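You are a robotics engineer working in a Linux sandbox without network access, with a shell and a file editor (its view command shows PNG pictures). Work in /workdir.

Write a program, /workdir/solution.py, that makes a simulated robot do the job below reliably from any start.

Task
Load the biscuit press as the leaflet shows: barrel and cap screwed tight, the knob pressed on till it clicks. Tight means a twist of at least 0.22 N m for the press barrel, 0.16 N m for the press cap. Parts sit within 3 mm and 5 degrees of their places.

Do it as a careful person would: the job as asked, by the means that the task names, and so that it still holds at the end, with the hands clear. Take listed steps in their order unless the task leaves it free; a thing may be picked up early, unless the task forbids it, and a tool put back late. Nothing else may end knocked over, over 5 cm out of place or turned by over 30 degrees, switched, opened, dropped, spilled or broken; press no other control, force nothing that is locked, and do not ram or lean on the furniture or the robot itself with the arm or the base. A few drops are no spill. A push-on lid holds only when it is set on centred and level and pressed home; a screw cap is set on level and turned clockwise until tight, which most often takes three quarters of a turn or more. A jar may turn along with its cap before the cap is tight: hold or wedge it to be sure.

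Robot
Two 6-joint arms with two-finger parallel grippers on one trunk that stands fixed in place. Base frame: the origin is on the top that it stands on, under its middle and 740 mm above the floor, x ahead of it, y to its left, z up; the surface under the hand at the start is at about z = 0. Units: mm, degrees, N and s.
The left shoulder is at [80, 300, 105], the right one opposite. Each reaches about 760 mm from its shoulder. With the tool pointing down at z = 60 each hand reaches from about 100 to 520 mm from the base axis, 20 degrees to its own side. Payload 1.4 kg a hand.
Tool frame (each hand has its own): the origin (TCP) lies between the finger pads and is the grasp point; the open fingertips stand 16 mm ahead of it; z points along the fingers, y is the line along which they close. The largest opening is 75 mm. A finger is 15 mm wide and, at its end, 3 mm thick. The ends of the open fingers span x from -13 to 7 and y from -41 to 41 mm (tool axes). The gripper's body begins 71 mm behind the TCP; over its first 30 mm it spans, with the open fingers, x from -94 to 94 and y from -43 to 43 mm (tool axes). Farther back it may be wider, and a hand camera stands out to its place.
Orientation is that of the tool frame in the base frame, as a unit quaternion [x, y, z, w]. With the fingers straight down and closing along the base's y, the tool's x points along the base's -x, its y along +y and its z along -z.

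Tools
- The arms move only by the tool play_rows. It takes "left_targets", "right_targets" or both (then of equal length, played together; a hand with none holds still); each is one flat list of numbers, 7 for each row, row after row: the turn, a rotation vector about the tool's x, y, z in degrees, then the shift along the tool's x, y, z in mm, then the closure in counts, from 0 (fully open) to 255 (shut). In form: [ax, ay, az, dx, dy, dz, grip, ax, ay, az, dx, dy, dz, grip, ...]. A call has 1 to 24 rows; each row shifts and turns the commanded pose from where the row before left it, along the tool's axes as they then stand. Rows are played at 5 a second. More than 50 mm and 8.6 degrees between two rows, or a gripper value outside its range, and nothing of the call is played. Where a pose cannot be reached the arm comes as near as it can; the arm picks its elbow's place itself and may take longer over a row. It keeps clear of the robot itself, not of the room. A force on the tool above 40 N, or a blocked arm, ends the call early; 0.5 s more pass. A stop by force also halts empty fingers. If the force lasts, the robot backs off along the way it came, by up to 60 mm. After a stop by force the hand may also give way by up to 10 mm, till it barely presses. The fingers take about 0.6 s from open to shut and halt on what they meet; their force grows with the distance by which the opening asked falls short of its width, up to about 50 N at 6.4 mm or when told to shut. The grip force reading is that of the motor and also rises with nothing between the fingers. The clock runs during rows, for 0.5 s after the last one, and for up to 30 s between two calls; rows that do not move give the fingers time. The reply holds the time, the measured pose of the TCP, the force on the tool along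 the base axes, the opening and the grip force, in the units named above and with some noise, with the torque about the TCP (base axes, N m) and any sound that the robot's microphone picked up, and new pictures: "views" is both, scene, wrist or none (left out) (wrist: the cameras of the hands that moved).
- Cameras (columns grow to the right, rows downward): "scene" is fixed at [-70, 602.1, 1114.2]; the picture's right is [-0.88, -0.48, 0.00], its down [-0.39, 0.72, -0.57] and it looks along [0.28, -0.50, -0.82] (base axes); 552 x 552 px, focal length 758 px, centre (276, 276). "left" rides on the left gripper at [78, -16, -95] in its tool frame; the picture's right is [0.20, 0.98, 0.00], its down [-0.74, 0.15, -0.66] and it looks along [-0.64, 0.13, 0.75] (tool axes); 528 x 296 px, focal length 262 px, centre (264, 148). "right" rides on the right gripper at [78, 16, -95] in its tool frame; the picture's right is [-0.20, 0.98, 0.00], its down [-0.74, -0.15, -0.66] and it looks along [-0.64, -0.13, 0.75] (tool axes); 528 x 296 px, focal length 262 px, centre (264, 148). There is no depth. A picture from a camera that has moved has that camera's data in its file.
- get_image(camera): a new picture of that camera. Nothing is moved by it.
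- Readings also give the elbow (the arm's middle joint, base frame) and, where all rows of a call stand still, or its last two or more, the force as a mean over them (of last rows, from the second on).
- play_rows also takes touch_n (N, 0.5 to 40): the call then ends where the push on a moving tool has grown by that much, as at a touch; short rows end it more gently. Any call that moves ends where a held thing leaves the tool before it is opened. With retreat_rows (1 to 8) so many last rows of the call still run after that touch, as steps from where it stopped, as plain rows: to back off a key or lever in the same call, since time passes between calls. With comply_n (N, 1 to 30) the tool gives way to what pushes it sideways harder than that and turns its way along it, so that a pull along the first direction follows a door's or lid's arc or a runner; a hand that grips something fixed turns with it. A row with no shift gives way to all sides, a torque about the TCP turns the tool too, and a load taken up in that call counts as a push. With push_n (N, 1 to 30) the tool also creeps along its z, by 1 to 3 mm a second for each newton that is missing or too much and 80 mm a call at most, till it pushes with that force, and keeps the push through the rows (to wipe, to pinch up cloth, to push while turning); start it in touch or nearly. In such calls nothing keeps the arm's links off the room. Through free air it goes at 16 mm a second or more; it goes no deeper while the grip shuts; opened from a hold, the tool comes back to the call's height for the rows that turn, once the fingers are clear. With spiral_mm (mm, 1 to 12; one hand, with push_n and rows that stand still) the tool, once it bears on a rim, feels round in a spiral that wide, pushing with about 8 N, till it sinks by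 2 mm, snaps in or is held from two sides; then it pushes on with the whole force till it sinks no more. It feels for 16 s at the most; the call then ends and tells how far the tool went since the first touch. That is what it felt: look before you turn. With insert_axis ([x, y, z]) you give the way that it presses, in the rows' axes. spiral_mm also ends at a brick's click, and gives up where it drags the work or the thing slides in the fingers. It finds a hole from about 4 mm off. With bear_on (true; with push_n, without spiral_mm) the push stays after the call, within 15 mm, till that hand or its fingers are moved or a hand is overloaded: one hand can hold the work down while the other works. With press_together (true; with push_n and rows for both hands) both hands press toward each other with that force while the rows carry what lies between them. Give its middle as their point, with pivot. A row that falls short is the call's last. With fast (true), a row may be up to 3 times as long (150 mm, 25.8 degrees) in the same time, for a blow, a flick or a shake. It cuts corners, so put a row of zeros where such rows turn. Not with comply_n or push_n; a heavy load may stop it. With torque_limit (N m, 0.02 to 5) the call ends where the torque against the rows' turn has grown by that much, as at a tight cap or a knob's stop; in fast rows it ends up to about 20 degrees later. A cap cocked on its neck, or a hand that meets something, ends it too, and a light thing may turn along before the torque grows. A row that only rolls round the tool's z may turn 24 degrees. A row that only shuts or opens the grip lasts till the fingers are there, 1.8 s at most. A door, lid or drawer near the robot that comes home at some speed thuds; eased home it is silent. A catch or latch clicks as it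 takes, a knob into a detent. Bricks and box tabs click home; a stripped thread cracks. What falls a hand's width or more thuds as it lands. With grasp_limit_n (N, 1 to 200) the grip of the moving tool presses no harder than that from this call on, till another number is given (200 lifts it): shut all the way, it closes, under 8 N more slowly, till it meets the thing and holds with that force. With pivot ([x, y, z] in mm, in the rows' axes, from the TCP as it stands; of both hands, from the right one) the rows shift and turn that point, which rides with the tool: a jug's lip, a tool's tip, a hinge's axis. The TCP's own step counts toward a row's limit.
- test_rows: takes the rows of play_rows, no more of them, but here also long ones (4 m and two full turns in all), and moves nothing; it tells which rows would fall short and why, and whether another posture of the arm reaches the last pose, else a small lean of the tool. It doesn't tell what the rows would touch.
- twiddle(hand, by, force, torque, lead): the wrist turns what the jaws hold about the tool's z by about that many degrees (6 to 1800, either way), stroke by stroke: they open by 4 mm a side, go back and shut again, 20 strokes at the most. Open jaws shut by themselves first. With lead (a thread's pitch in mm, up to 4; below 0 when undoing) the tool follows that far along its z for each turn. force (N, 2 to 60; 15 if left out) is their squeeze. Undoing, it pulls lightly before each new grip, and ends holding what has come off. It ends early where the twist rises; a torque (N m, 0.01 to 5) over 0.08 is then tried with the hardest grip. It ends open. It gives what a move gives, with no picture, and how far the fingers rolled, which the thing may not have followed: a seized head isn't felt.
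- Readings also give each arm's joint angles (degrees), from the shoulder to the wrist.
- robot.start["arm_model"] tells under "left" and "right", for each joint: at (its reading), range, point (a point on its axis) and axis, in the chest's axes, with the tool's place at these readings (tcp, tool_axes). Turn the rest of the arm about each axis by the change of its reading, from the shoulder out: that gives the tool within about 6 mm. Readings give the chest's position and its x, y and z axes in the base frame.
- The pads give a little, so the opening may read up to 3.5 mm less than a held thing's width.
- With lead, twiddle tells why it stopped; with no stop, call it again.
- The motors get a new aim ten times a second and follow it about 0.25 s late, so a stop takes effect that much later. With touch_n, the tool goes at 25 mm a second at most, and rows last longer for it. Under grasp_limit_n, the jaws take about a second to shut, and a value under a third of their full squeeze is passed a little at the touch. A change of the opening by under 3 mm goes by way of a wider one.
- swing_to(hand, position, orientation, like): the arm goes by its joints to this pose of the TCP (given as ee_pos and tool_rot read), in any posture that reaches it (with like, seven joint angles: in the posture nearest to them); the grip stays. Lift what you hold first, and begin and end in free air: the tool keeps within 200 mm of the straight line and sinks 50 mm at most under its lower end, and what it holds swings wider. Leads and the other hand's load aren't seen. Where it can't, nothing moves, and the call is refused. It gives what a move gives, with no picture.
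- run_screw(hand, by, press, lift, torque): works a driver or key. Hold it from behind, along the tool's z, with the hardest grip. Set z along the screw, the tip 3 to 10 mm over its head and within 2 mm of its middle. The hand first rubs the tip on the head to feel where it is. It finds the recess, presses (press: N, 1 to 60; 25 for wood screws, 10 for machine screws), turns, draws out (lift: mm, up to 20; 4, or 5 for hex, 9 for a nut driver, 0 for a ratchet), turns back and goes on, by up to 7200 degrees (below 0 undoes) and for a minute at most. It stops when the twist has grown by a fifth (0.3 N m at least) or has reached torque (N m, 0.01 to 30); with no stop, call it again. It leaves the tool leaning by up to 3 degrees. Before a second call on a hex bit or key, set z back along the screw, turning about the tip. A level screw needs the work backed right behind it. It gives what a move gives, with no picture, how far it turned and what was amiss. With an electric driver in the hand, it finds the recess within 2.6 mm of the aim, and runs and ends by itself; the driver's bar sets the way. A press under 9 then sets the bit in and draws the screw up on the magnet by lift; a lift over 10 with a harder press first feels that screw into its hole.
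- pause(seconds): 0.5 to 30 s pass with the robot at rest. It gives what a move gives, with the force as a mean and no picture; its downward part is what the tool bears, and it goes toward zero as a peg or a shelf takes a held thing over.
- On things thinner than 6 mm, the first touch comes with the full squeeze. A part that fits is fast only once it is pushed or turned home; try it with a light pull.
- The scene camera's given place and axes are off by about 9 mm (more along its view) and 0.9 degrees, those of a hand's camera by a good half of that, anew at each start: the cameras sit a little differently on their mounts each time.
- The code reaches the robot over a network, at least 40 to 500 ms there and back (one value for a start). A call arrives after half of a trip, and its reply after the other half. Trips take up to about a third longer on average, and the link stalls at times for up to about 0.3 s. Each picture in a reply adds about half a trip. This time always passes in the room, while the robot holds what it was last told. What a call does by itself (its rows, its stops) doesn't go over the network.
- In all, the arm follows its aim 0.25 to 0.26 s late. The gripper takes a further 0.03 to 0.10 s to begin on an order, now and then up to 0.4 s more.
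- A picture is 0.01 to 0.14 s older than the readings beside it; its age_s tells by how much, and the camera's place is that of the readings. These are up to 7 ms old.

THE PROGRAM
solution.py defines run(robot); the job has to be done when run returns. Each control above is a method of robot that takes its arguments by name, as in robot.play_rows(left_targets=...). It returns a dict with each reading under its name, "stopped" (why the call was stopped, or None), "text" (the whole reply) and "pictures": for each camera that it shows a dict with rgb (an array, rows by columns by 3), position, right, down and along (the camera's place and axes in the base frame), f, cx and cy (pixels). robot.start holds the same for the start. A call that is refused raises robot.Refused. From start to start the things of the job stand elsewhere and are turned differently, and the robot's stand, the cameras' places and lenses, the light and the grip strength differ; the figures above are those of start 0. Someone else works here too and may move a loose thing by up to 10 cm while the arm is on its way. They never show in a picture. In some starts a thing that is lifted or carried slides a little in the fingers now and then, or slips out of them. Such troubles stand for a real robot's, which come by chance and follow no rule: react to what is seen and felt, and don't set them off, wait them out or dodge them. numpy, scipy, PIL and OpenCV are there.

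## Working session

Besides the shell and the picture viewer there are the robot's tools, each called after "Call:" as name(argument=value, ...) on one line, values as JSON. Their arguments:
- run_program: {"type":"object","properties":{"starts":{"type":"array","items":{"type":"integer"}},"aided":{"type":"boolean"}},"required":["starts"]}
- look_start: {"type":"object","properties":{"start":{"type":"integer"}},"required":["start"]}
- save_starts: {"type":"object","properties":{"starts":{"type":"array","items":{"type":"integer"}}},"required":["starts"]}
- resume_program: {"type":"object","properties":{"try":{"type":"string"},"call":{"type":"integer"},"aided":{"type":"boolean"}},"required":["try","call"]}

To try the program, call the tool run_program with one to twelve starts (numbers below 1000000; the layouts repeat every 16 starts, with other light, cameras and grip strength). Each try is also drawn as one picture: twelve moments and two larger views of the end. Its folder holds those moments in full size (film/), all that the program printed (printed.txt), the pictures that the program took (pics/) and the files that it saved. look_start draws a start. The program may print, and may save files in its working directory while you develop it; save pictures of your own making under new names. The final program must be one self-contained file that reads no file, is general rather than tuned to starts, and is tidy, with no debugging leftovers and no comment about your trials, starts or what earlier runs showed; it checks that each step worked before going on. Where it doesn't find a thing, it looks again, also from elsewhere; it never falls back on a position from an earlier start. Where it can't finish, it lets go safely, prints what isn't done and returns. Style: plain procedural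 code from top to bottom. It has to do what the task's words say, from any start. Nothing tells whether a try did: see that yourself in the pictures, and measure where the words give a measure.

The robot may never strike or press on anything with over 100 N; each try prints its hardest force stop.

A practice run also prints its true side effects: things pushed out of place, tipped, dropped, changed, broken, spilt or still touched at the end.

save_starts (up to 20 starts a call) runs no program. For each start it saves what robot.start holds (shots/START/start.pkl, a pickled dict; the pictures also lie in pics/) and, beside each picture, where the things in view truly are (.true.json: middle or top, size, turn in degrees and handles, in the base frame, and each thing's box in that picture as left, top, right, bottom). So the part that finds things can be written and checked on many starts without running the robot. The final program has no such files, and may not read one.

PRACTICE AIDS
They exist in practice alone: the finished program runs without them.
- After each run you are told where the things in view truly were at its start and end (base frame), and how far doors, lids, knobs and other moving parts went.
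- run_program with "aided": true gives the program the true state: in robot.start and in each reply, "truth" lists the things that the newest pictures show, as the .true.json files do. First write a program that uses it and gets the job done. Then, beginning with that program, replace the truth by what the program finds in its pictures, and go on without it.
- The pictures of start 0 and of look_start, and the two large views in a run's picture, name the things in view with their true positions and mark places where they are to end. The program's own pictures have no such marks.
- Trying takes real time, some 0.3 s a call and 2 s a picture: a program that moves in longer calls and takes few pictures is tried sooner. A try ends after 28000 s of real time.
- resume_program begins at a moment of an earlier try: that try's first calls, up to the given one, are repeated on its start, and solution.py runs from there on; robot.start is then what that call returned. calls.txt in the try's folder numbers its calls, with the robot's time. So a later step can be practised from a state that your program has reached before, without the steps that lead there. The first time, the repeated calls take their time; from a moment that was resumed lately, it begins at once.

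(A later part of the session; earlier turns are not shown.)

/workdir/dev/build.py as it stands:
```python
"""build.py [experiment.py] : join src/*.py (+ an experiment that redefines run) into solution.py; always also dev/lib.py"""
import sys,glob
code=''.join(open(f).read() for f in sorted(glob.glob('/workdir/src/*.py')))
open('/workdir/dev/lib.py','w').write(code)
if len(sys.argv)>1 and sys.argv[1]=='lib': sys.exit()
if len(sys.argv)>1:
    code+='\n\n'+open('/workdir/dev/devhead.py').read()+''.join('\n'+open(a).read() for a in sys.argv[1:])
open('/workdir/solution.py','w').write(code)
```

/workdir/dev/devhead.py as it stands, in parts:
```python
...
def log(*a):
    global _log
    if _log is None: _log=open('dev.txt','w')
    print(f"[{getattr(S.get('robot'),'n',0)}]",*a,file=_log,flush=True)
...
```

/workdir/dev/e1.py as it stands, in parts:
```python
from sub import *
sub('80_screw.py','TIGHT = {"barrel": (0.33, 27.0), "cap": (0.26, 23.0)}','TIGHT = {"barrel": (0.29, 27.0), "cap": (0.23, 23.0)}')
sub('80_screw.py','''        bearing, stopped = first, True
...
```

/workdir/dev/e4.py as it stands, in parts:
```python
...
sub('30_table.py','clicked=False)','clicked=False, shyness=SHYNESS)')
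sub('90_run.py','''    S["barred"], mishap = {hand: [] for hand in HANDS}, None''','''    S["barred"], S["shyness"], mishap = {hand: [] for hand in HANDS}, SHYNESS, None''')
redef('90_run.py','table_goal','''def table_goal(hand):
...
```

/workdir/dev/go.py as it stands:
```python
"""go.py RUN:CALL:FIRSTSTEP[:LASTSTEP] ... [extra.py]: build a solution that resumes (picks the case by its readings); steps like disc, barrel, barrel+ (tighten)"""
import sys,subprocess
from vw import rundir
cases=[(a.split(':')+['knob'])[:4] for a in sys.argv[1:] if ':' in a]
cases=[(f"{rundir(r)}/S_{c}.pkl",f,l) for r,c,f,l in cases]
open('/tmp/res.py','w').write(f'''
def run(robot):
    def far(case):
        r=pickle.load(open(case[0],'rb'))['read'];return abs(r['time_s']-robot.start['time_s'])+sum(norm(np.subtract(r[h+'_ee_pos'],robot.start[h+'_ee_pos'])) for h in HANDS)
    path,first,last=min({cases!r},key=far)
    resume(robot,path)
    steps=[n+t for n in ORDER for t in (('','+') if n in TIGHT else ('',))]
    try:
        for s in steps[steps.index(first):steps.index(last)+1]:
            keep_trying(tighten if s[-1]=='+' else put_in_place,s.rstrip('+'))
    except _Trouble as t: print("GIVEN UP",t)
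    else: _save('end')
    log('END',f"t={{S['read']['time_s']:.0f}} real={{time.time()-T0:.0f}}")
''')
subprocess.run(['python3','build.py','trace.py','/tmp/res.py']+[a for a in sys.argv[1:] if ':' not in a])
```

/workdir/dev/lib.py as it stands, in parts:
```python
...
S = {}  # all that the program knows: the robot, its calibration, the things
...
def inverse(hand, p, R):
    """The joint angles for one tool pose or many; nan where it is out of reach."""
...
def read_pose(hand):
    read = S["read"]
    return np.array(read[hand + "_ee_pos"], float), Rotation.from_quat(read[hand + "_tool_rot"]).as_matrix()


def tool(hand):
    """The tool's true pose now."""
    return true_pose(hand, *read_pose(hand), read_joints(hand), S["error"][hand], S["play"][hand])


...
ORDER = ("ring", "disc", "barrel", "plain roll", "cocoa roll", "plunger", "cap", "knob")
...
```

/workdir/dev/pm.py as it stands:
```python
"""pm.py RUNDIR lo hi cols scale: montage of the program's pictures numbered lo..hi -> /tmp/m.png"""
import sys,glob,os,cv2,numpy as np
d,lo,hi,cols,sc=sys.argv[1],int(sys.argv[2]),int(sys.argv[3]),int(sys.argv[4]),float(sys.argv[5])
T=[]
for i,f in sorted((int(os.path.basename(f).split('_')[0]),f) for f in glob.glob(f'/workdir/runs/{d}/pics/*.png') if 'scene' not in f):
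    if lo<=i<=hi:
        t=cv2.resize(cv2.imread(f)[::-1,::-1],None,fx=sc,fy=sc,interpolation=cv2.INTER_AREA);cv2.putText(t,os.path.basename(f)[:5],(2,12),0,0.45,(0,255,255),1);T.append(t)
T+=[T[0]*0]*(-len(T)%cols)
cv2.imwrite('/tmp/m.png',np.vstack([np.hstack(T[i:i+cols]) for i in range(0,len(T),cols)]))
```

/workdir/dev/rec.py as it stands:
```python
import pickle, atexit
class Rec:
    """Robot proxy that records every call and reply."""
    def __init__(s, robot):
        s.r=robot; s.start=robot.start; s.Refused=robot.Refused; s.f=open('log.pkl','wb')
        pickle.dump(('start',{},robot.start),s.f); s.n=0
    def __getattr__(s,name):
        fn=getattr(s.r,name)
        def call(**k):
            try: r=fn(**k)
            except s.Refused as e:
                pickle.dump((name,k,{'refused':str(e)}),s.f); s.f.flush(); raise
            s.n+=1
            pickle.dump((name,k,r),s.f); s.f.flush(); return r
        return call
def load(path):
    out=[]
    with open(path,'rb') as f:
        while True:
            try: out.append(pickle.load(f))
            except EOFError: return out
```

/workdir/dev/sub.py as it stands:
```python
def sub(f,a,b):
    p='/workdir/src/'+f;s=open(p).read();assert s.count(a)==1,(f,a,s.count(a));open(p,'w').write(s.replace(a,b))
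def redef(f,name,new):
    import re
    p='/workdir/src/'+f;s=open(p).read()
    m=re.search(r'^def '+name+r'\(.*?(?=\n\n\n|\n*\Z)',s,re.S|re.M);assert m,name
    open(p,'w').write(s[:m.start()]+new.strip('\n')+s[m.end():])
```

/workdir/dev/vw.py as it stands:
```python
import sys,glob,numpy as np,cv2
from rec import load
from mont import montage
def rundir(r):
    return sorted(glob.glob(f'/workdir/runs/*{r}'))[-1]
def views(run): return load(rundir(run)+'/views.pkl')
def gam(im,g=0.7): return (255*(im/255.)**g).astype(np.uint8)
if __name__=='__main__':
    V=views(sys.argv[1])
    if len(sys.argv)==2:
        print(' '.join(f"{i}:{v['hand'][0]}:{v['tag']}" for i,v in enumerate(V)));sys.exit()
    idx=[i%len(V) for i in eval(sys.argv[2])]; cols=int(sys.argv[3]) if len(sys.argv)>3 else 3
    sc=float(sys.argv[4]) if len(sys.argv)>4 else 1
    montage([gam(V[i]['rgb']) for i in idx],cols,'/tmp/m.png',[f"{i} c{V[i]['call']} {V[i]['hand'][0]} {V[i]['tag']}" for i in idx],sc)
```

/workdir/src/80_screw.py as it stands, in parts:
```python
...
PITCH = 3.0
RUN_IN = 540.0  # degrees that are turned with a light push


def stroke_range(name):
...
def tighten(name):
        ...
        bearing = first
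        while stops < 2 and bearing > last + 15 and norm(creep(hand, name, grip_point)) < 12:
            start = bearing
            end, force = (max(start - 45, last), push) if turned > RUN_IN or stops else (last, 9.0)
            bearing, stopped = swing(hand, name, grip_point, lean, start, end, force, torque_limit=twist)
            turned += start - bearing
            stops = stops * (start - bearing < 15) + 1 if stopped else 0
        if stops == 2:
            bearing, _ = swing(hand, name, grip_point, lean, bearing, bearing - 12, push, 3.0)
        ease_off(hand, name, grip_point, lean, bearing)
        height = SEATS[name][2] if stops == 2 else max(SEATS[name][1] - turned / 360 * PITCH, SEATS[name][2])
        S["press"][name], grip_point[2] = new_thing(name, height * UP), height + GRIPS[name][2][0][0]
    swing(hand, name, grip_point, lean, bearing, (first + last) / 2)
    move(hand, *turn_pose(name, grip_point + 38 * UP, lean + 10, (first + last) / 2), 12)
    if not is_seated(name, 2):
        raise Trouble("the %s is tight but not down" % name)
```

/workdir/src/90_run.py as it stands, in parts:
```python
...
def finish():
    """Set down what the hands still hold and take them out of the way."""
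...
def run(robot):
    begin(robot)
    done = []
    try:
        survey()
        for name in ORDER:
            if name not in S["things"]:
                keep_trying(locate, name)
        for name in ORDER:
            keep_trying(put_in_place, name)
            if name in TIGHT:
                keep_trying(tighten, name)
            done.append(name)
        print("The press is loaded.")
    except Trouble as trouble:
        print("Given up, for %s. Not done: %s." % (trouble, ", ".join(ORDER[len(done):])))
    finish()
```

```bash
cd /workdir/dev; python3 - <<'EOF'
from sub import *
sub('80_screw.py','''RUN_IN = 540.0  # degrees that are turned with a light push
''','''RUN_IN = 540.0  # degrees that are turned with a light push
LAST_TUG = (14.0, 1.2)  # degrees that are added once a part is tight, and how much harder the push is then
''')
sub('80_screw.py','''swing(hand, name, grip_point, lean, bearing, bearing - 12, push, 3.0)''','''swing(hand, name, grip_point, lean, bearing, bearing - LAST_TUG[0], LAST_TUG[1] * push, 3.0)''')
sub('90_run.py','''", ".join(ORDER[len(done):])))
    finish()''','''", ".join(ORDER[len(done):])))
    if "known" in S:
        finish()''')
EOF
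git diff 2>/dev/null | head -5; grep -n "LAST_TUG" ../src/*.py; awk 'length>120' ../src/*.py; tail -5 ../src/90_run.py
cat > e9.py <<'EOF'
def _yaws(hand):
    o={}
    r=S['robot'].get_image(camera=hand)
    for t in r.get('truth',[]):
        for n in ('ring','barrel','cap'):
            if t['name'].startswith('press') and t['name'].endswith(n): o[n]=(t['yaw'],t['centre'])
    g=lambda n:o.get(n,[np.nan])[0]
    return f"ring {g('ring'):.0f} {o.get('ring',[0,0])[1]} b-r {(g('barrel')-g('ring'))%360:.0f} c-b {(g('cap')-g('barrel'))%360:.0f}"
def _lagged(hand):
    q=inverse(hand,*S['aim'][hand])-inverse(hand,*read_pose(hand));return f"lag6 {q[5]:.1f} Tz {S['read'][hand+'_ft_torque'][2]} F {S['read'][hand+'_wrist_force']} z {tool(hand)[0][2]:.1f}"
_sw=swing
def swing(hand,name,g,lean,a,b,push=0.0,pace=7.5,**k):
    r=_sw(hand,name,g,lean,a,b,push,pace,**k)
    if r[1] or pace==3.0: log('  X',name,'stop' if r[1] else 'tug',f'turned {a-r[0]:.0f}',_lagged(hand),_yaws(hand))
    return r
EOF
python3 go.py "052_start112:436:cap+:cap+" "052_start112:174:barrel+:barrel+" "052_start107:149:barrel+:barrel+" e9.py
```

```text
../src/80_screw.py:9:LAST_TUG = (14.0, 1.2)  # degrees that are added once a part is tight, and how much harder the push is then
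../src/80_screw.py:96:            bearing, _ = swing(hand, name, grip_point, lean, bearing, bearing - LAST_TUG[0], LAST_TUG[1] * push, 3.0)
        print("The press is loaded.")
    except Trouble as trouble:
        print("Given up, for %s. Not done: %s." % (trouble, ", ".join(ORDER[len(done):])))
    if "known" in S:
        finish()
```

Call:
resume_program(try="052_start112", call=174, aided=true)

```text
start 112: the program ran to its end; ended at 419 s after 66 calls; force stops 0; side effects: none; picture: runs/062_start112/film.png
truly, at the start (base frame, mm): press foot ring middle [340.0, 52.0, 15.0], turned -86.0 degrees; star disc middle [307.0, 194.0, 31.0], turned -90.0 degrees; plain dough roll middle [377.0, 298.0, 15.0], turned -104.0 degrees; cocoa dough roll middle [223.0, 49.0, 15.0], turned 54.0 degrees; press plunger middle [397.0, -160.0, 71.0], turned 151.0 degrees; press barrel middle [245.0, -30.0, 55.0], turned 64.0 degrees; press cap middle [266.0, -245.0, 25.0], turned 173.0 degrees; plunger knob middle [285.0, 279.0, 13.0], turned 89.0 degrees; dough board middle [375.0, 194.0, 15.0], turned -90.0 degrees; press parts board middle [359.0, -174.0, 9.0], turned -76.0 degrees; apple juice pipette middle [380.0, 530.0, 37.0], turned -90.0 degrees; grape juice pipette middle [336.0, 529.0, 37.0], turned -90.0 degrees; pipette rack middle [315.0, 530.0, 15.0], turned -90.0 degrees; biscuit press leaflet middle [622.0, 22.0, 133.0], turned -91.0 degrees; four cup tin middle [315.0, 675.0, 14.0], turned -90.0 degrees
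truly, at the end (base frame, mm): press foot ring middle [145.0, -60.0, 15.0], turned -67.0 degrees; star disc middle [144.0, -58.0, 17.0], turned 178.0 degrees; cocoa dough roll middle [223.0, 49.0, 15.0], turned 54.0 degrees; press plunger middle [397.0, -160.0, 71.0], turned 151.0 degrees; press barrel middle [145.0, -60.0, 73.0], turned 5.0 degrees; press cap middle [266.0, -245.0, 25.0], turned 173.0 degrees; plunger knob middle [285.0, 279.0, 13.0], turned 89.0 degrees; dough board middle [375.0, 194.0, 15.0], turned -90.0 degrees; apple juice pipette middle [248.0, 529.0, 37.0], turned -90.0 degrees; grape juice pipette middle [292.0, 531.0, 37.0], turned -90.0 degrees; press parts board middle [359.0, -174.0, 9.0], turned -76.0 degrees; grape juice pipette middle [336.0, 529.0, 37.0], turned -90.0 degrees; apple juice pipette middle [380.0, 530.0, 37.0], turned -90.0 degrees; pipette rack middle [315.0, 530.0, 15.0], turned -90.0 degrees; four cup tin middle [315.0, 675.0, 14.0], turned -90.0 degrees
```

Call:
resume_program(try="052_start107", call=149, aided=true)

```text
start 107: the program ran to its end; ended at 380 s after 73 calls; force stops 0; side effects: none; picture: runs/063_start107/film.png
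truly, at the start (base frame, mm): press foot ring middle [428.0, 74.0, 15.0], turned 176.0 degrees; star disc middle [287.0, 250.0, 31.0], turned -90.0 degrees; plain dough roll middle [349.0, 354.0, 15.0], turned -114.0 degrees; cocoa dough roll middle [208.0, 166.0, 15.0], turned 160.0 degrees; press barrel middle [391.0, -69.0, 73.0], turned -161.0 degrees; press cap middle [312.0, 53.0, 12.0], turned 46.0 degrees; plunger knob middle [304.0, 134.0, 13.0], turned -68.0 degrees; dough board middle [355.0, 250.0, 15.0], turned -90.0 degrees; press parts board middle [358.0, -103.0, 9.0], turned -71.0 degrees; apple juice pipette middle [380.0, 580.0, 37.0], turned -90.0 degrees; grape juice pipette middle [336.0, 579.0, 37.0], turned -90.0 degrees; biscuit press leaflet middle [619.0, 80.0, 133.0], turned -93.0 degrees; grape juice pipette middle [292.0, 581.0, 37.0], turned -90.0 degrees; pipette rack middle [315.0, 580.0, 15.0], turned -90.0 degrees; four cup tin middle [315.0, 725.0, 14.0], turned -90.0 degrees
truly, at the end (base frame, mm): press foot ring middle [178.0, 44.0, 15.0], turned 106.0 degrees; star disc middle [177.0, 43.0, 17.0], turned -160.0 degrees; plain dough roll middle [349.0, 354.0, 15.0], turned -114.0 degrees; cocoa dough roll middle [208.0, 166.0, 15.0], turned 160.0 degrees; press plunger middle [333.0, -167.0, 71.0], turned 40.0 degrees; press barrel middle [178.0, 44.0, 73.0], turned -176.0 degrees; press cap middle [312.0, 53.0, 12.0], turned 46.0 degrees; plunger knob middle [304.0, 134.0, 13.0], turned -68.0 degrees; press parts board middle [358.0, -103.0, 9.0], turned -71.0 degrees; dough board middle [355.0, 250.0, 15.0], turned -90.0 degrees; biscuit press leaflet middle [619.0, 80.0, 133.0], turned -93.0 degrees
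```

Call:
resume_program(try="052_start112", call=436, aided=true)

```text
start 112: the program ran to its end; ended at 805 s after 79 calls; force stops 0; side effects: none; picture: runs/064_start112/film.png
truly, at the start (base frame, mm): press foot ring middle [340.0, 52.0, 15.0], turned -86.0 degrees; star disc middle [307.0, 194.0, 31.0], turned -90.0 degrees; plain dough roll middle [377.0, 298.0, 15.0], turned -104.0 degrees; cocoa dough roll middle [223.0, 49.0, 15.0], turned 54.0 degrees; press plunger middle [397.0, -160.0, 71.0], turned 151.0 degrees; press barrel middle [245.0, -30.0, 55.0], turned 64.0 degrees; press cap middle [266.0, -245.0, 25.0], turned 173.0 degrees; plunger knob middle [285.0, 279.0, 13.0], turned 89.0 degrees; dough board middle [375.0, 194.0, 15.0], turned -90.0 degrees; press parts board middle [359.0, -174.0, 9.0], turned -76.0 degrees; apple juice pipette middle [380.0, 530.0, 37.0], turned -90.0 degrees; grape juice pipette middle [336.0, 529.0, 37.0], turned -90.0 degrees; pipette rack middle [315.0, 530.0, 15.0], turned -90.0 degrees; biscuit press leaflet middle [622.0, 22.0, 133.0], turned -91.0 degrees; four cup tin middle [315.0, 675.0, 14.0], turned -90.0 degrees
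truly, at the end (base frame, mm): press foot ring middle [142.0, -62.0, 15.0], turned -69.0 degrees; star disc middle [141.0, -60.0, 17.0], turned 177.0 degrees; plain dough roll middle [142.0, -62.0, 33.0], turned -146.0 degrees; cocoa dough roll middle [144.0, -61.0, 63.0], turned 21.0 degrees; press plunger middle [142.0, -61.0, 130.0], turned -171.0 degrees; press barrel middle [142.0, -62.0, 73.0], turned 3.0 degrees; press cap middle [142.0, -62.0, 128.0], turned -162.0 degrees; plunger knob middle [285.0, 279.0, 13.0], turned 89.0 degrees; press parts board middle [359.0, -174.0, 9.0], turned -76.0 degrees; apple juice pipette middle [248.0, 529.0, 37.0], turned -90.0 degrees; grape juice pipette middle [292.0, 531.0, 37.0], turned -90.0 degrees; grape juice pipette middle [336.0, 529.0, 37.0], turned -90.0 degrees; dough board middle [375.0, 194.0, 15.0], turned -90.0 degrees; apple juice pipette middle [380.0, 530.0, 37.0], turned -90.0 degrees; pipette rack middle [315.0, 530.0, 15.0], turned -90.0 degrees; biscuit press leaflet middle [622.0, 22.0, 133.0], turned -91.0 degrees
```

```bash
cd /workdir; for d in $(ls -d runs/* | tail -3); do echo $d; grep -E "  X |TROUBLE" $d/dev.txt | cut -c9-150; done
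```

```text
runs/062_start112
X barrel stop turned 19 lag6 0.0 Tz 0.0 F [-0.4, -0.7, 0.1] z 115.9 ring -47 [141.0, -67.0, 16.0] b-r 74 c-b 146
X barrel stop turned 12 lag6 0.0 Tz 0.02 F [0.1, -0.9, -0.4] z 116.0 ring -59 [133.0, -64.0, 16.0] b-r 74 c-b 158
X barrel tug turned 10 lag6 2.7 Tz 0.5 F [-3.8, 1.3, 27.2] z 109.5 ring -67 [137.0, -60.0, 15.0] b-r 72 c-b 168
runs/063_start107
X barrel stop turned 15 lag6 0.0 Tz 0.02 F [0.2, 1.4, 0.2] z 116.8 ring 124 [183.0, 50.0, 15.0] b-r 79 c-b 203
X barrel stop turned 10 lag6 0.0 Tz -0.01 F [0.9, 0.0, 3.8] z 116.6 ring 115 [188.0, 56.0, 15.0] b-r 78 c-b 213
X barrel tug turned 10 lag6 -2.2 Tz 0.19 F [2.2, 2.3, 25.3] z 111.4 ring 106 [193.0, 58.0, 15.0] b-r 78 c-b 222
runs/064_start112
X cap stop turned 20 lag6 0.0 Tz -0.03 F [-0.2, -0.4, 0.3] z 135.5 ring -64 [143.0, -62.0, 15.0] b-r 73 c-b 202
X cap stop turned 3 lag6 0.0 Tz -0.01 F [-0.3, 0.0, 0.1] z 135.7 ring -64 [143.0, -62.0, 15.0] b-r 73 c-b 199
X cap tug turned 10 lag6 3.1 Tz 0.36 F [0.7, -1.1, 21.8] z 134.2 ring -69 [142.0, -62.0, 15.0] b-r 72 c-b 195
```

```bash
cd /workdir/dev; python3 build.py; cd ..; cp solution.py dev/cache/solution_v2.py; diff dev/cache/solution_v1.py solution.py
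```

```text
1996a1997
> LAST_TUG = (14.0, 1.2)  # degrees that are added once a part is tight, and how much harder the push is then
2083c2084
<             bearing, _ = swing(hand, name, grip_point, lean, bearing, bearing - 12, push, 3.0)
---
>             bearing, _ = swing(hand, name, grip_point, lean, bearing, bearing - LAST_TUG[0], LAST_TUG[1] * push, 3.0)
2250c2251,2252
<     finish()
---
>     if "known" in S:
>         finish()
```

Call:
run_program(starts=[126,127,128,129,130,131,132,133,134,135,136,137], aided=false)

```text
start 126: the program ran to its end; ended at 1290 s after 645 calls; force stops 0; side effects: none; picture: runs/065_start126/film.png
truly, at the start (base frame, mm): press foot ring middle [184.0, -11.0, 15.0], turned -83.0 degrees; star disc middle [249.0, 201.0, 31.0], turned -59.0 degrees; plain dough roll middle [378.0, -41.0, 15.0], turned 125.0 degrees; cocoa dough roll middle [153.0, 79.0, 15.0], turned -174.0 degrees; press plunger middle [138.0, -104.0, 53.0], turned 2.0 degrees; press barrel middle [338.0, -247.0, 55.0], turned 152.0 degrees; press cap middle [194.0, -192.0, 24.0], turned -7.0 degrees; plunger knob middle [220.0, 320.0, 13.0], turned 144.0 degrees; dough board middle [307.0, 236.0, 15.0], turned -59.0 degrees; press parts board middle [305.0, -140.0, 9.0], turned -90.0 degrees; biscuit press leaflet middle [583.0, 124.0, 133.0], turned -90.0 degrees; apple juice pipette middle [330.0, 530.0, 37.0], turned -90.0 degrees; grape juice pipette middle [286.0, 529.0, 37.0], turned -90.0 degrees; pipette rack middle [265.0, 530.0, 15.0], turned -90.0 degrees; four cup tin middle [265.0, 675.0, 14.0], turned -90.0 degrees; cake feeding leaflet middle [514.0, 725.0, 133.0], turned -90.0 degrees
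truly, at the end (base frame, mm): press foot ring middle [218.0, -5.0, 15.0], turned -134.0 degrees; star disc middle [218.0, -4.0, 17.0], turned -132.0 degrees; plain dough roll middle [219.0, -5.0, 33.0], turned -173.0 degrees; cocoa dough roll middle [219.0, -5.0, 63.0], turned -173.0 degrees; press plunger middle [219.0, -5.0, 130.0], turned 1.0 degrees; press barrel middle [218.0, -5.0, 73.0], turned 129.0 degrees; press cap middle [218.0, -5.0, 128.0], turned 54.0 degrees; plunger knob middle [219.0, -5.0, 182.0], turned -22.0 degrees; grape juice pipette middle [242.0, 531.0, 37.0], turned -90.0 degrees; grape juice pipette middle [286.0, 529.0, 37.0], turned -90.0 degrees; apple juice pipette middle [198.0, 529.0, 37.0], turned -90.0 degrees; dough board middle [307.0, 236.0, 15.0], turned -59.0 degrees; apple juice pipette middle [330.0, 530.0, 37.0], turned -90.0 degrees; pipette rack middle [265.0, 530.0, 15.0], turned -90.0 degrees; press parts board middle [305.0, -140.0, 9.0], turned -90.0 degrees; four cup tin middle [265.0, 675.0, 14.0], turned -90.0 degrees
Trying again, for the plain roll slipped out of the fingers
The press is loaded.

start 127: the program ran to its end; ended at 1061 s after 572 calls; force stops 0; side effects: none; picture: runs/065_start127/film.png
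truly, at the start (base frame, mm): press foot ring middle [307.0, 73.0, 15.0], turned 94.0 degrees; plain dough roll middle [356.0, 351.0, 15.0], turned 134.0 degrees; cocoa dough roll middle [100.0, -27.0, 15.0], turned 123.0 degrees; press plunger middle [214.0, -162.0, 71.0], turned 30.0 degrees; press barrel middle [361.0, -129.0, 73.0], turned -54.0 degrees; press cap middle [123.0, 65.0, 12.0], turned 119.0 degrees; plunger knob middle [193.0, 110.0, 13.0], turned -160.0 degrees; dough board middle [255.0, 250.0, 15.0], turned -90.0 degrees; press parts board middle [256.0, -129.0, 9.0], turned -88.0 degrees; biscuit press leaflet middle [519.0, 19.0, 133.0], turned -88.0 degrees; apple juice pipette middle [280.0, 580.0, 37.0], turned -90.0 degrees; grape juice pipette middle [236.0, 579.0, 37.0], turned -90.0 degrees; pipette rack middle [215.0, 580.0, 15.0], turned -90.0 degrees; grape juice pipette middle [192.0, 581.0, 37.0], turned -90.0 degrees; apple juice pipette middle [148.0, 579.0, 37.0], turned -90.0 degrees
truly, at the end (base frame, mm): press foot ring middle [272.0, 47.0, 15.0], turned 41.0 degrees; plain dough roll middle [271.0, 48.0, 33.0], turned 53.0 degrees; cocoa dough roll middle [270.0, 45.0, 63.0], turned 36.0 degrees; press plunger middle [271.0, 46.0, 130.0], turned 61.0 degrees; press barrel middle [272.0, 47.0, 73.0], turned -65.0 degrees; press cap middle [272.0, 47.0, 128.0], turned 54.0 degrees; plunger knob middle [271.0, 46.0, 182.0], turned -64.0 degrees; dough board middle [255.0, 250.0, 15.0], turned -90.0 degrees; grape juice pipette middle [236.0, 579.0, 37.0], turned -90.0 degrees; apple juice pipette middle [280.0, 580.0, 37.0], turned -90.0 degrees; grape juice pipette middle [192.0, 581.0, 37.0], turned -90.0 degrees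; apple juice pipette middle [148.0, 579.0, 37.0], turned -90.0 degrees; pipette rack middle [215.0, 580.0, 15.0], turned -90.0 degrees; press parts board middle [256.0, -129.0, 9.0], turned -88.0 degrees; biscuit press leaflet middle [519.0, 19.0, 133.0], turned -88.0 degrees
The press is loaded.

start 128: the program ran to its end; ended at 842 s after 526 calls; force stops 0; side effects: none; picture: runs/065_start128/film.png
truly, at the start (base frame, mm): press foot ring middle [340.0, 52.0, 15.0], turned -86.0 degrees; plain dough roll middle [377.0, 298.0, 15.0], turned -104.0 degrees; cocoa dough roll middle [223.0, 49.0, 15.0], turned 54.0 degrees; press plunger middle [397.0, -160.0, 71.0], turned 151.0 degrees; press barrel middle [245.0, -30.0, 55.0], turned 64.0 degrees; press cap middle [266.0, -245.0, 25.0], turned 173.0 degrees; plunger knob middle [285.0, 279.0, 13.0], turned 89.0 degrees; dough board middle [375.0, 194.0, 15.0], turned -90.0 degrees; press parts board middle [359.0, -174.0, 9.0], turned -76.0 degrees; grape juice pipette middle [292.0, 531.0, 37.0], turned -90.0 degrees; pipette rack middle [315.0, 530.0, 15.0], turned -90.0 degrees; biscuit press leaflet middle [622.0, 22.0, 133.0], turned -91.0 degrees
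truly, at the end (base frame, mm): press foot ring middle [141.0, -62.0, 15.0], turned -154.0 degrees; plain dough roll middle [141.0, -63.0, 33.0], turned -142.0 degrees; cocoa dough roll middle [141.0, -63.0, 63.0], turned 27.0 degrees; press plunger middle [141.0, -62.0, 130.0], turned -172.0 degrees; press barrel middle [141.0, -62.0, 73.0], turned 37.0 degrees; press cap middle [141.0, -62.0, 128.0], turned 56.0 degrees; plunger knob middle [141.0, -62.0, 182.0], turned 100.0 degrees; grape juice pipette middle [292.0, 531.0, 37.0], turned -90.0 degrees; pipette rack middle [315.0, 530.0, 15.0], turned -90.0 degrees; dough board middle [375.0, 194.0, 15.0], turned -90.0 degrees; press parts board middle [359.0, -174.0, 9.0], turned -76.0 degrees
The press is loaded.

start 129: the program ran to its end; ended at 875 s after 544 calls; force stops 0; side effects: none; picture: runs/065_start129/film.png
truly, at the start (base frame, mm): press foot ring middle [221.0, -108.0, 15.0], turned 98.0 degrees; star disc middle [231.0, 102.0, 31.0], turned -91.0 degrees; plain dough roll middle [224.0, 4.0, 15.0], turned -71.0 degrees; press plunger middle [366.0, -337.0, 53.0], turned -108.0 degrees; press barrel middle [316.0, -129.0, 55.0], turned -5.0 degrees; press cap middle [373.0, -27.0, 12.0], turned 8.0 degrees; plunger knob middle [396.0, -130.0, 13.0], turned 65.0 degrees; press parts board middle [305.0, -240.0, 9.0], turned -90.0 degrees; apple juice pipette middle [330.0, 430.0, 37.0], turned -90.0 degrees; grape juice pipette middle [286.0, 429.0, 37.0], turned -90.0 degrees; pipette rack middle [265.0, 430.0, 15.0], turned -90.0 degrees; grape juice pipette middle [242.0, 431.0, 37.0], turned -90.0 degrees; dough board middle [299.0, 101.0, 15.0], turned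 -91.0 degrees; apple juice pipette middle [198.0, 429.0, 37.0], turned -90.0 degrees; biscuit press leaflet middle [563.0, -44.0, 133.0], turned -90.0 degrees; four cup tin middle [265.0, 575.0, 14.0], turned -90.0 degrees
truly, at the end (base frame, mm): press foot ring middle [139.0, -63.0, 15.0], turned 70.0 degrees; plain dough roll middle [138.0, -64.0, 33.0], turned -84.0 degrees; cocoa dough roll middle [139.0, -64.0, 63.0], turned 153.0 degrees; press plunger middle [139.0, -63.0, 130.0], turned -29.0 degrees; press barrel middle [139.0, -63.0, 73.0], turned -12.0 degrees; press cap middle [139.0, -63.0, 128.0], turned -39.0 degrees; plunger knob middle [139.0, -63.0, 182.0], turned 42.0 degrees; grape juice pipette middle [242.0, 431.0, 37.0], turned -90.0 degrees; grape juice pipette middle [286.0, 429.0, 37.0], turned -90.0 degrees; apple juice pipette middle [198.0, 429.0, 37.0], turned -90.0 degrees; apple juice pipette middle [330.0, 430.0, 37.0], turned -90.0 degrees; pipette rack middle [265.0, 430.0, 15.0], turned -90.0 degrees; press parts board middle [305.0, -240.0, 9.0], turned -90.0 degrees; four cup tin middle [265.0, 575.0, 14.0], turned -90.0 degrees; dough board middle [299.0, 101.0, 15.0], turned -91.0 degrees; cake feeding leaflet middle [514.0, 625.0, 133.0], turned -90.0 degrees
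The press is loaded.

start 130: the program ran to its end; ended at 864 s after 530 calls; force stops 0; side effects: none; picture: runs/065_start130/film.png
truly, at the start (base frame, mm): press foot ring middle [136.0, 69.0, 15.0], turned 2.0 degrees; star disc middle [182.0, 219.0, 31.0], turned -96.0 degrees; plain dough roll middle [245.0, 320.0, 21.0], turned 174.0 degrees; cocoa dough roll middle [114.0, 192.0, 15.0], turned 104.0 degrees; press plunger middle [374.0, 62.0, 53.0], turned -176.0 degrees; press barrel middle [196.0, -146.0, 73.0], turned -161.0 degrees; press cap middle [90.0, -103.0, 12.0], turned 160.0 degrees; plunger knob middle [350.0, -84.0, 13.0], turned -47.0 degrees; press parts board middle [265.0, -176.0, 9.0], turned -87.0 degrees; dough board middle [250.0, 212.0, 15.0], turned -96.0 degrees; apple juice pipette middle [280.0, 530.0, 37.0], turned -90.0 degrees; biscuit press leaflet middle [519.0, 30.0, 133.0], turned -92.0 degrees; grape juice pipette middle [236.0, 529.0, 37.0], turned -90.0 degrees; pipette rack middle [215.0, 530.0, 15.0], turned -90.0 degrees; four cup tin middle [215.0, 675.0, 14.0], turned -90.0 degrees; cake feeding leaflet middle [464.0, 725.0, 133.0], turned -90.0 degrees
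truly, at the end (base frame, mm): press foot ring middle [241.0, 89.0, 15.0], turned -82.0 degrees; plain dough roll middle [243.0, 89.0, 33.0], turned -116.0 degrees; cocoa dough roll middle [239.0, 87.0, 63.0], turned -77.0 degrees; press plunger middle [240.0, 89.0, 130.0], turned 142.0 degrees; press barrel middle [241.0, 89.0, 73.0], turned 113.0 degrees; press cap middle [241.0, 89.0, 128.0], turned -160.0 degrees; plunger knob middle [240.0, 89.0, 182.0], turned -14.0 degrees; grape juice pipette middle [236.0, 529.0, 37.0], turned -90.0 degrees; dough board middle [250.0, 212.0, 15.0], turned -96.0 degrees; pipette rack middle [215.0, 530.0, 15.0], turned -90.0 degrees; press parts board middle [265.0, -176.0, 9.0], turned -87.0 degrees; four cup tin middle [215.0, 675.0, 14.0], turned -90.0 degrees; biscuit press leaflet middle [519.0, 30.0, 133.0], turned -92.0 degrees
Trying again, for an arm fell short of its aim
The press is loaded.

start 131: the program ran to its end; ended at 1073 s after 556 calls; force stops 0; side effects: none; picture: runs/065_start131/film.png
truly, at the start (base frame, mm): press foot ring middle [243.0, 10.0, 15.0], turned 44.0 degrees; star disc middle [201.0, 213.0, 31.0], turned -98.0 degrees; plain dough roll middle [140.0, 60.0, 15.0], turned -176.0 degrees; cocoa dough roll middle [100.0, 178.0, 15.0], turned -32.0 degrees; press plunger middle [233.0, -136.0, 71.0], turned 47.0 degrees; press barrel middle [354.0, -27.0, 55.0], turned -19.0 degrees; press cap middle [246.0, -251.0, 12.0], turned -43.0 degrees; plunger knob middle [220.0, 303.0, 13.0], turned 15.0 degrees; dough board middle [269.0, 203.0, 15.0], turned -98.0 degrees; press parts board middle [255.0, -140.0, 9.0], turned -90.0 degrees; biscuit press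 leaflet middle [519.0, -7.0, 133.0], turned -92.0 degrees; cake feeding leaflet middle [464.0, 725.0, 133.0], turned -90.0 degrees
truly, at the end (base frame, mm): press foot ring middle [232.0, 96.0, 15.0], turned -19.0 degrees; star disc middle [232.0, 95.0, 17.0], turned 69.0 degrees; plain dough roll middle [232.0, 96.0, 33.0], turned -149.0 degrees; cocoa dough roll middle [233.0, 96.0, 63.0], turned -140.0 degrees; press plunger middle [232.0, 95.0, 130.0], turned 11.0 degrees; press barrel middle [232.0, 96.0, 73.0], turned -104.0 degrees; press cap middle [232.0, 96.0, 128.0], turned -77.0 degrees; plunger knob middle [232.0, 95.0, 182.0], turned 22.0 degrees; dough board middle [269.0, 204.0, 15.0], turned -98.0 degrees; press parts board middle [255.0, -140.0, 9.0], turned -90.0 degrees
Trying again, for the right arm has no free way
The press is loaded.

start 132: the program ran to its end; ended at 1139 s after 577 calls; force stops 0; side effects: none; picture: runs/065_start132/film.png
truly, at the start (base frame, mm): press foot ring middle [364.0, -15.0, 15.0], turned -78.0 degrees; star disc middle [280.0, 138.0, 31.0], turned -79.0 degrees; plain dough roll middle [492.0, 101.0, 21.0], turned 78.0 degrees; cocoa dough roll middle [456.0, -92.0, 15.0], turned 109.0 degrees; press plunger middle [207.0, -151.0, 53.0], turned -128.0 degrees; press barrel middle [386.0, -295.0, 55.0], turned 106.0 degrees; press cap middle [312.0, -132.0, 30.0], turned 78.0 degrees; plunger knob middle [264.0, -49.0, 13.0], turned 42.0 degrees; press parts board middle [355.0, -190.0, 9.0], turned -90.0 degrees; dough board middle [347.0, 151.0, 15.0], turned -79.0 degrees; grape juice pipette middle [336.0, 479.0, 37.0], turned -90.0 degrees; grape juice pipette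 middle [292.0, 481.0, 37.0], turned -90.0 degrees; pipette rack middle [315.0, 480.0, 15.0], turned -90.0 degrees; biscuit press leaflet middle [615.0, -4.0, 133.0], turned -89.0 degrees; cake feeding leaflet middle [564.0, 675.0, 133.0], turned -90.0 degrees
truly, at the end (base frame, mm): press foot ring middle [192.0, 103.0, 15.0], turned -145.0 degrees; star disc middle [193.0, 103.0, 17.0], turned 168.0 degrees; plain dough roll middle [191.0, 101.0, 33.0], turned -156.0 degrees; cocoa dough roll middle [192.0, 102.0, 63.0], turned 97.0 degrees; press plunger middle [192.0, 102.0, 130.0], turned -132.0 degrees; press barrel middle [192.0, 103.0, 73.0], turned 125.0 degrees; press cap middle [192.0, 103.0, 128.0], turned 72.0 degrees; plunger knob middle [192.0, 102.0, 182.0], turned 93.0 degrees; grape juice pipette middle [292.0, 481.0, 37.0], turned -90.0 degrees; grape juice pipette middle [336.0, 479.0, 37.0], turned -90.0 degrees; pipette rack middle [315.0, 480.0, 15.0], turned -90.0 degrees; press parts board middle [355.0, -190.0, 9.0], turned -90.0 degrees; dough board middle [347.0, 151.0, 15.0], turned -79.0 degrees
Trying again, for the disc slipped out of the fingers
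The press is loaded.

start 133: the program ran to its end; ended at 866 s after 510 calls; force stops 0; side effects: none; picture: runs/065_start133/film.png
truly, at the start (base frame, mm): press foot ring middle [261.0, 52.0, 15.0], turned 179.0 degrees; star disc middle [234.0, 237.0, 31.0], turned -80.0 degrees; plain dough roll middle [336.0, 293.0, 33.0], turned 112.0 degrees; cocoa dough roll middle [265.0, 132.0, 21.0], turned -173.0 degrees; press plunger middle [414.0, -20.0, 53.0], turned -45.0 degrees; press barrel middle [147.0, -84.0, 55.0], turned 99.0 degrees; press cap middle [245.0, -269.0, 25.0], turned -116.0 degrees; plunger knob middle [246.0, -155.0, 31.0], turned 162.0 degrees; dough board middle [301.0, 248.0, 15.0], turned -80.0 degrees; press parts board middle [310.0, -189.0, 9.0], turned -89.0 degrees; pipette rack middle [265.0, 530.0, 15.0], turned -90.0 degrees; apple juice pipette middle [198.0, 529.0, 37.0], turned -90.0 degrees; biscuit press leaflet middle [583.0, 36.0, 133.0], turned -90.0 degrees; four cup tin middle [265.0, 675.0, 14.0], turned -90.0 degrees; cake feeding leaflet middle [514.0, 725.0, 133.0], turned -90.0 degrees
truly, at the end (base frame, mm): press foot ring middle [179.0, 58.0, 15.0], turned 139.0 degrees; plain dough roll middle [179.0, 58.0, 33.0], turned 40.0 degrees; cocoa dough roll middle [181.0, 59.0, 63.0], turned -49.0 degrees; press plunger middle [179.0, 59.0, 130.0], turned -16.0 degrees; press barrel middle [179.0, 58.0, 73.0], turned 63.0 degrees; press cap middle [179.0, 58.0, 128.0], turned 17.0 degrees; plunger knob middle [179.0, 59.0, 182.0], turned 178.0 degrees; grape juice pipette middle [242.0, 531.0, 37.0], turned -90.0 degrees; grape juice pipette middle [286.0, 529.0, 37.0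], turned -90.0 degrees; apple juice pipette middle [198.0, 529.0, 37.0], turned -90.0 degrees; dough board middle [301.0, 248.0, 15.0], turned -80.0 degrees; apple juice pipette middle [330.0, 530.0, 37.0], turned -90.0 degrees; pipette rack middle [265.0, 530.0, 15.0], turned -90.0 degrees; press parts board middle [310.0, -189.0, 9.0], turned -89.0 degrees; four cup tin middle [265.0, 675.0, 14.0], turned -90.0 degrees
The press is loaded.

start 134: the program ran to its end; ended at 1053 s after 584 calls; force stops 0; side effects: none; picture: runs/065_start134/film.png
truly, at the start (base frame, mm): press foot ring middle [228.0, 14.0, 15.0], turned -39.0 degrees; star disc middle [233.0, 206.0, 31.0], turned -91.0 degrees; plain dough roll middle [142.0, 215.0, 15.0], turned 155.0 degrees; cocoa dough roll middle [261.0, 118.0, 15.0], turned -139.0 degrees; press plunger middle [158.0, -137.0, 53.0], turned 52.0 degrees; press barrel middle [293.0, -247.0, 55.0], turned 165.0 degrees; press cap middle [372.0, 26.0, 12.0], turned 31.0 degrees; plunger knob middle [324.0, -8.0, 13.0], turned -122.0 degrees; dough board middle [301.0, 205.0, 15.0], turned -91.0 degrees; biscuit press leaflet middle [554.0, 146.0, 133.0], turned -90.0 degrees; press parts board middle [305.0, -140.0, 9.0], turned -90.0 degrees; apple juice pipette middle [330.0, 530.0, 37.0], turned -90.0 degrees; grape juice pipette middle [286.0, 529.0, 37.0], turned -90.0 degrees; pipette rack middle [265.0, 530.0, 15.0], turned -90.0 degrees; four cup tin middle [265.0, 675.0, 14.0], turned -90.0 degrees; cake feeding leaflet middle [514.0, 725.0, 133.0], turned -90.0 degrees
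truly, at the end (base frame, mm): press foot ring middle [194.0, 63.0, 15.0], turned -99.0 degrees; star disc middle [194.0, 64.0, 17.0], turned 147.0 degrees; plain dough roll middle [196.0, 64.0, 33.0], turned -149.0 degrees; cocoa dough roll middle [194.0, 63.0, 63.0], turned -150.0 degrees; press plunger middle [193.0, 63.0, 130.0], turned 52.0 degrees; press barrel middle [194.0, 63.0, 73.0], turned 165.0 degrees; press cap middle [194.0, 63.0, 128.0], turned 56.0 degrees; plunger knob middle [193.0, 63.0, 182.0], turned -141.0 degrees; grape juice pipette middle [242.0, 531.0, 37.0], turned -90.0 degrees; grape juice pipette middle [286.0, 529.0, 37.0], turned -90.0 degrees; apple juice pipette middle [198.0, 529.0, 37.0], turned -90.0 degrees; apple juice pipette middle [330.0, 530.0, 37.0], turned -90.0 degrees; dough board middle [301.0, 205.0, 15.0], turned -91.0 degrees; pipette rack middle [265.0, 530.0, 15.0], turned -90.0 degrees; press parts board middle [305.0, -140.0, 9.0], turned -90.0 degrees; biscuit press leaflet middle [554.0, 146.0, 133.0], turned -90.0 degrees
Trying again, for the ring is not where it was
The press is loaded.

start 135: the program ran to its end; ended at 810 s after 498 calls; force stops 0; side effects: none; picture: runs/065_start135/film.png
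truly, at the start (base frame, mm): press foot ring middle [280.0, 19.0, 15.0], turned 151.0 degrees; star disc middle [281.0, 180.0, 31.0], turned -80.0 degrees; plain dough roll middle [491.0, 162.0, 21.0], turned 88.0 degrees; cocoa dough roll middle [382.0, 39.0, 15.0], turned 168.0 degrees; press plunger middle [306.0, -191.0, 71.0], turned -42.0 degrees; press barrel middle [442.0, 10.0, 26.0], turned -21.0 degrees; press cap middle [215.0, -187.0, 12.0], turned -31.0 degrees; plunger knob middle [357.0, -86.0, 31.0], turned -180.0 degrees; dough board middle [348.0, 192.0, 15.0], turned -80.0 degrees; press parts board middle [355.0, -147.0, 9.0], turned -89.0 degrees; apple juice pipette middle [380.0, 530.0, 37.0], turned -90.0 degrees; grape juice pipette middle [336.0, 529.0, 37.0], turned -90.0 degrees; grape juice pipette middle [292.0, 531.0, 37.0], turned -90.0 degrees; pipette rack middle [315.0, 530.0, 15.0], turned -90.0 degrees; biscuit press leaflet middle [610.0, 30.0, 133.0], turned -90.0 degrees; four cup tin middle [315.0, 675.0, 14.0], turned -90.0 degrees
truly, at the end (base frame, mm): press foot ring middle [202.0, 57.0, 15.0], turned 62.0 degrees; star disc middle [201.0, 57.0, 17.0], turned 162.0 degrees; plain dough roll middle [202.0, 57.0, 33.0], turned -146.0 degrees; cocoa dough roll middle [201.0, 58.0, 63.0], turned 173.0 degrees; press plunger middle [202.0, 57.0, 130.0], turned -2.0 degrees; press barrel middle [202.0, 57.0, 73.0], turned 41.0 degrees; press cap middle [202.0, 57.0, 128.0], turned -78.0 degrees; plunger knob middle [202.0, 57.0, 182.0], turned -146.0 degrees; apple juice pipette middle [248.0, 529.0, 37.0], turned -90.0 degrees; grape juice pipette middle [292.0, 531.0, 37.0], turned -90.0 degrees; grape juice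 pipette middle [336.0, 529.0, 37.0], turned -90.0 degrees; apple juice pipette middle [380.0, 530.0, 37.0], turned -90.0 degrees; pipette rack middle [315.0, 530.0, 15.0], turned -90.0 degrees; dough board middle [348.0, 192.0, 15.0], turned -80.0 degrees; press parts board middle [355.0, -147.0, 9.0], turned -89.0 degrees; four cup tin middle [315.0, 675.0, 14.0], turned -90.0 degrees
The press is loaded.

start 136: the program ran to its end; ended at 1150 s after 674 calls; force stops 0; side effects: none; picture: runs/065_start136/film.png
truly, at the start (base frame, mm): press foot ring middle [315.0, -121.0, 15.0], turned 92.0 degrees; star disc middle [295.0, 88.0, 31.0], turned -100.0 degrees; plain dough roll middle [360.0, 76.0, 33.0], turned -83.0 degrees; cocoa dough roll middle [462.0, -145.0, 15.0], turned -15.0 degrees; press plunger middle [442.0, -391.0, 53.0], turned -8.0 degrees; press barrel middle [305.0, -430.0, 26.0], turned 170.0 degrees; press cap middle [259.0, -222.0, 25.0], turned -104.0 degrees; plunger knob middle [371.0, -11.0, 16.0], turned 39.0 degrees; press parts board middle [360.0, -287.0, 9.0], turned -100.0 degrees; apple juice pipette middle [380.0, 430.0, 37.0], turned -90.0 degrees; grape juice pipette middle [336.0, 429.0, 37.0], turned -90.0 degrees; pipette rack middle [315.0, 430.0, 15.0], turned -90.0 degrees; dough board middle [362.0, 75.0, 15.0], turned -100.0 degrees; four cup tin middle [315.0, 575.0, 14.0], turned -90.0 degrees; biscuit press leaflet middle [612.0, -22.0, 133.0], turned -90.0 degrees; cake feeding leaflet middle [564.0, 625.0, 133.0], turned -90.0 degrees
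truly, at the end (base frame, mm): press foot ring middle [188.0, -54.0, 15.0], turned 66.0 degrees; star disc middle [187.0, -54.0, 17.0], turned -172.0 degrees; plain dough roll middle [189.0, -54.0, 33.0], turned -87.0 degrees; cocoa dough roll middle [188.0, -54.0, 63.0], turned 7.0 degrees; press plunger middle [189.0, -54.0, 130.0], turned 53.0 degrees; press barrel middle [188.0, -54.0, 73.0], turned 119.0 degrees; press cap middle [188.0, -54.0, 128.0], turned -157.0 degrees; plunger knob middle [189.0, -55.0, 182.0], turned -49.0 degrees; pipette rack middle [315.0, 430.0, 15.0], turned -90.0 degrees; press parts board middle [360.0, -287.0, 9.0], turned -100.0 degrees; dough board middle [362.0, 76.0, 15.0], turned -100.0 degrees
Trying again, for the knob cannot be put down as it is held
Trying again, for something is in the way of the knob
The right hand is not clear yet, for the right arm has no free way
The right hand is not clear yet, for the right arm has no free way
The press is loaded.

start 137: the program ran to its end; ended at 1208 s after 636 calls; force stops 0; side effects: none; picture: runs/065_start137/film.png
truly, at the start (base frame, mm): press foot ring middle [334.0, 67.0, 15.0], turned -80.0 degrees; star disc middle [286.0, 238.0, 31.0], turned -94.0 degrees; plain dough roll middle [389.0, -78.0, 15.0], turned -153.0 degrees; cocoa dough roll middle [429.0, -146.0, 33.0], turned 146.0 degrees; press plunger middle [228.0, 74.0, 53.0], turned -62.0 degrees; press barrel middle [255.0, -36.0, 55.0], turned -76.0 degrees; press cap middle [454.0, -242.0, 22.0], turned -153.0 degrees; plunger knob middle [473.0, 141.0, 16.0], turned 80.0 degrees; dough board middle [354.0, 234.0, 15.0], turned -94.0 degrees; press parts board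 middle [362.0, -177.0, 9.0], turned -75.0 degrees; pipette rack middle [315.0, 530.0, 15.0], turned -90.0 degrees; biscuit press leaflet middle [619.0, 24.0, 133.0], turned -87.0 degrees
truly, at the end (base frame, mm): press foot ring middle [147.0, -68.0, 15.0], turned -138.0 degrees; press plunger middle [147.0, -69.0, 130.0], turned -102.0 degrees; press cap middle [147.0, -68.0, 128.0], turned -19.0 degrees; plunger knob middle [147.0, -69.0, 182.0], turned 52.0 degrees; dough board middle [354.0, 234.0, 15.0], turned -94.0 degrees; press parts board middle [362.0, -177.0, 9.0], turned -75.0 degrees
Trying again, for the ring slipped out of the fingers
Trying again, for the ring slipped out of the fingers
The press is loaded.
```

```bash
cd /workdir/dev; python3 stages.py 065 127:272:47 128:141:-62 129:139:-63 130:241:89 133:179:58 137:147:-68; cp /tmp/m.png /tmp/v/a.png
```

```text
[7, 7, 7, 7, 6, 7]
```

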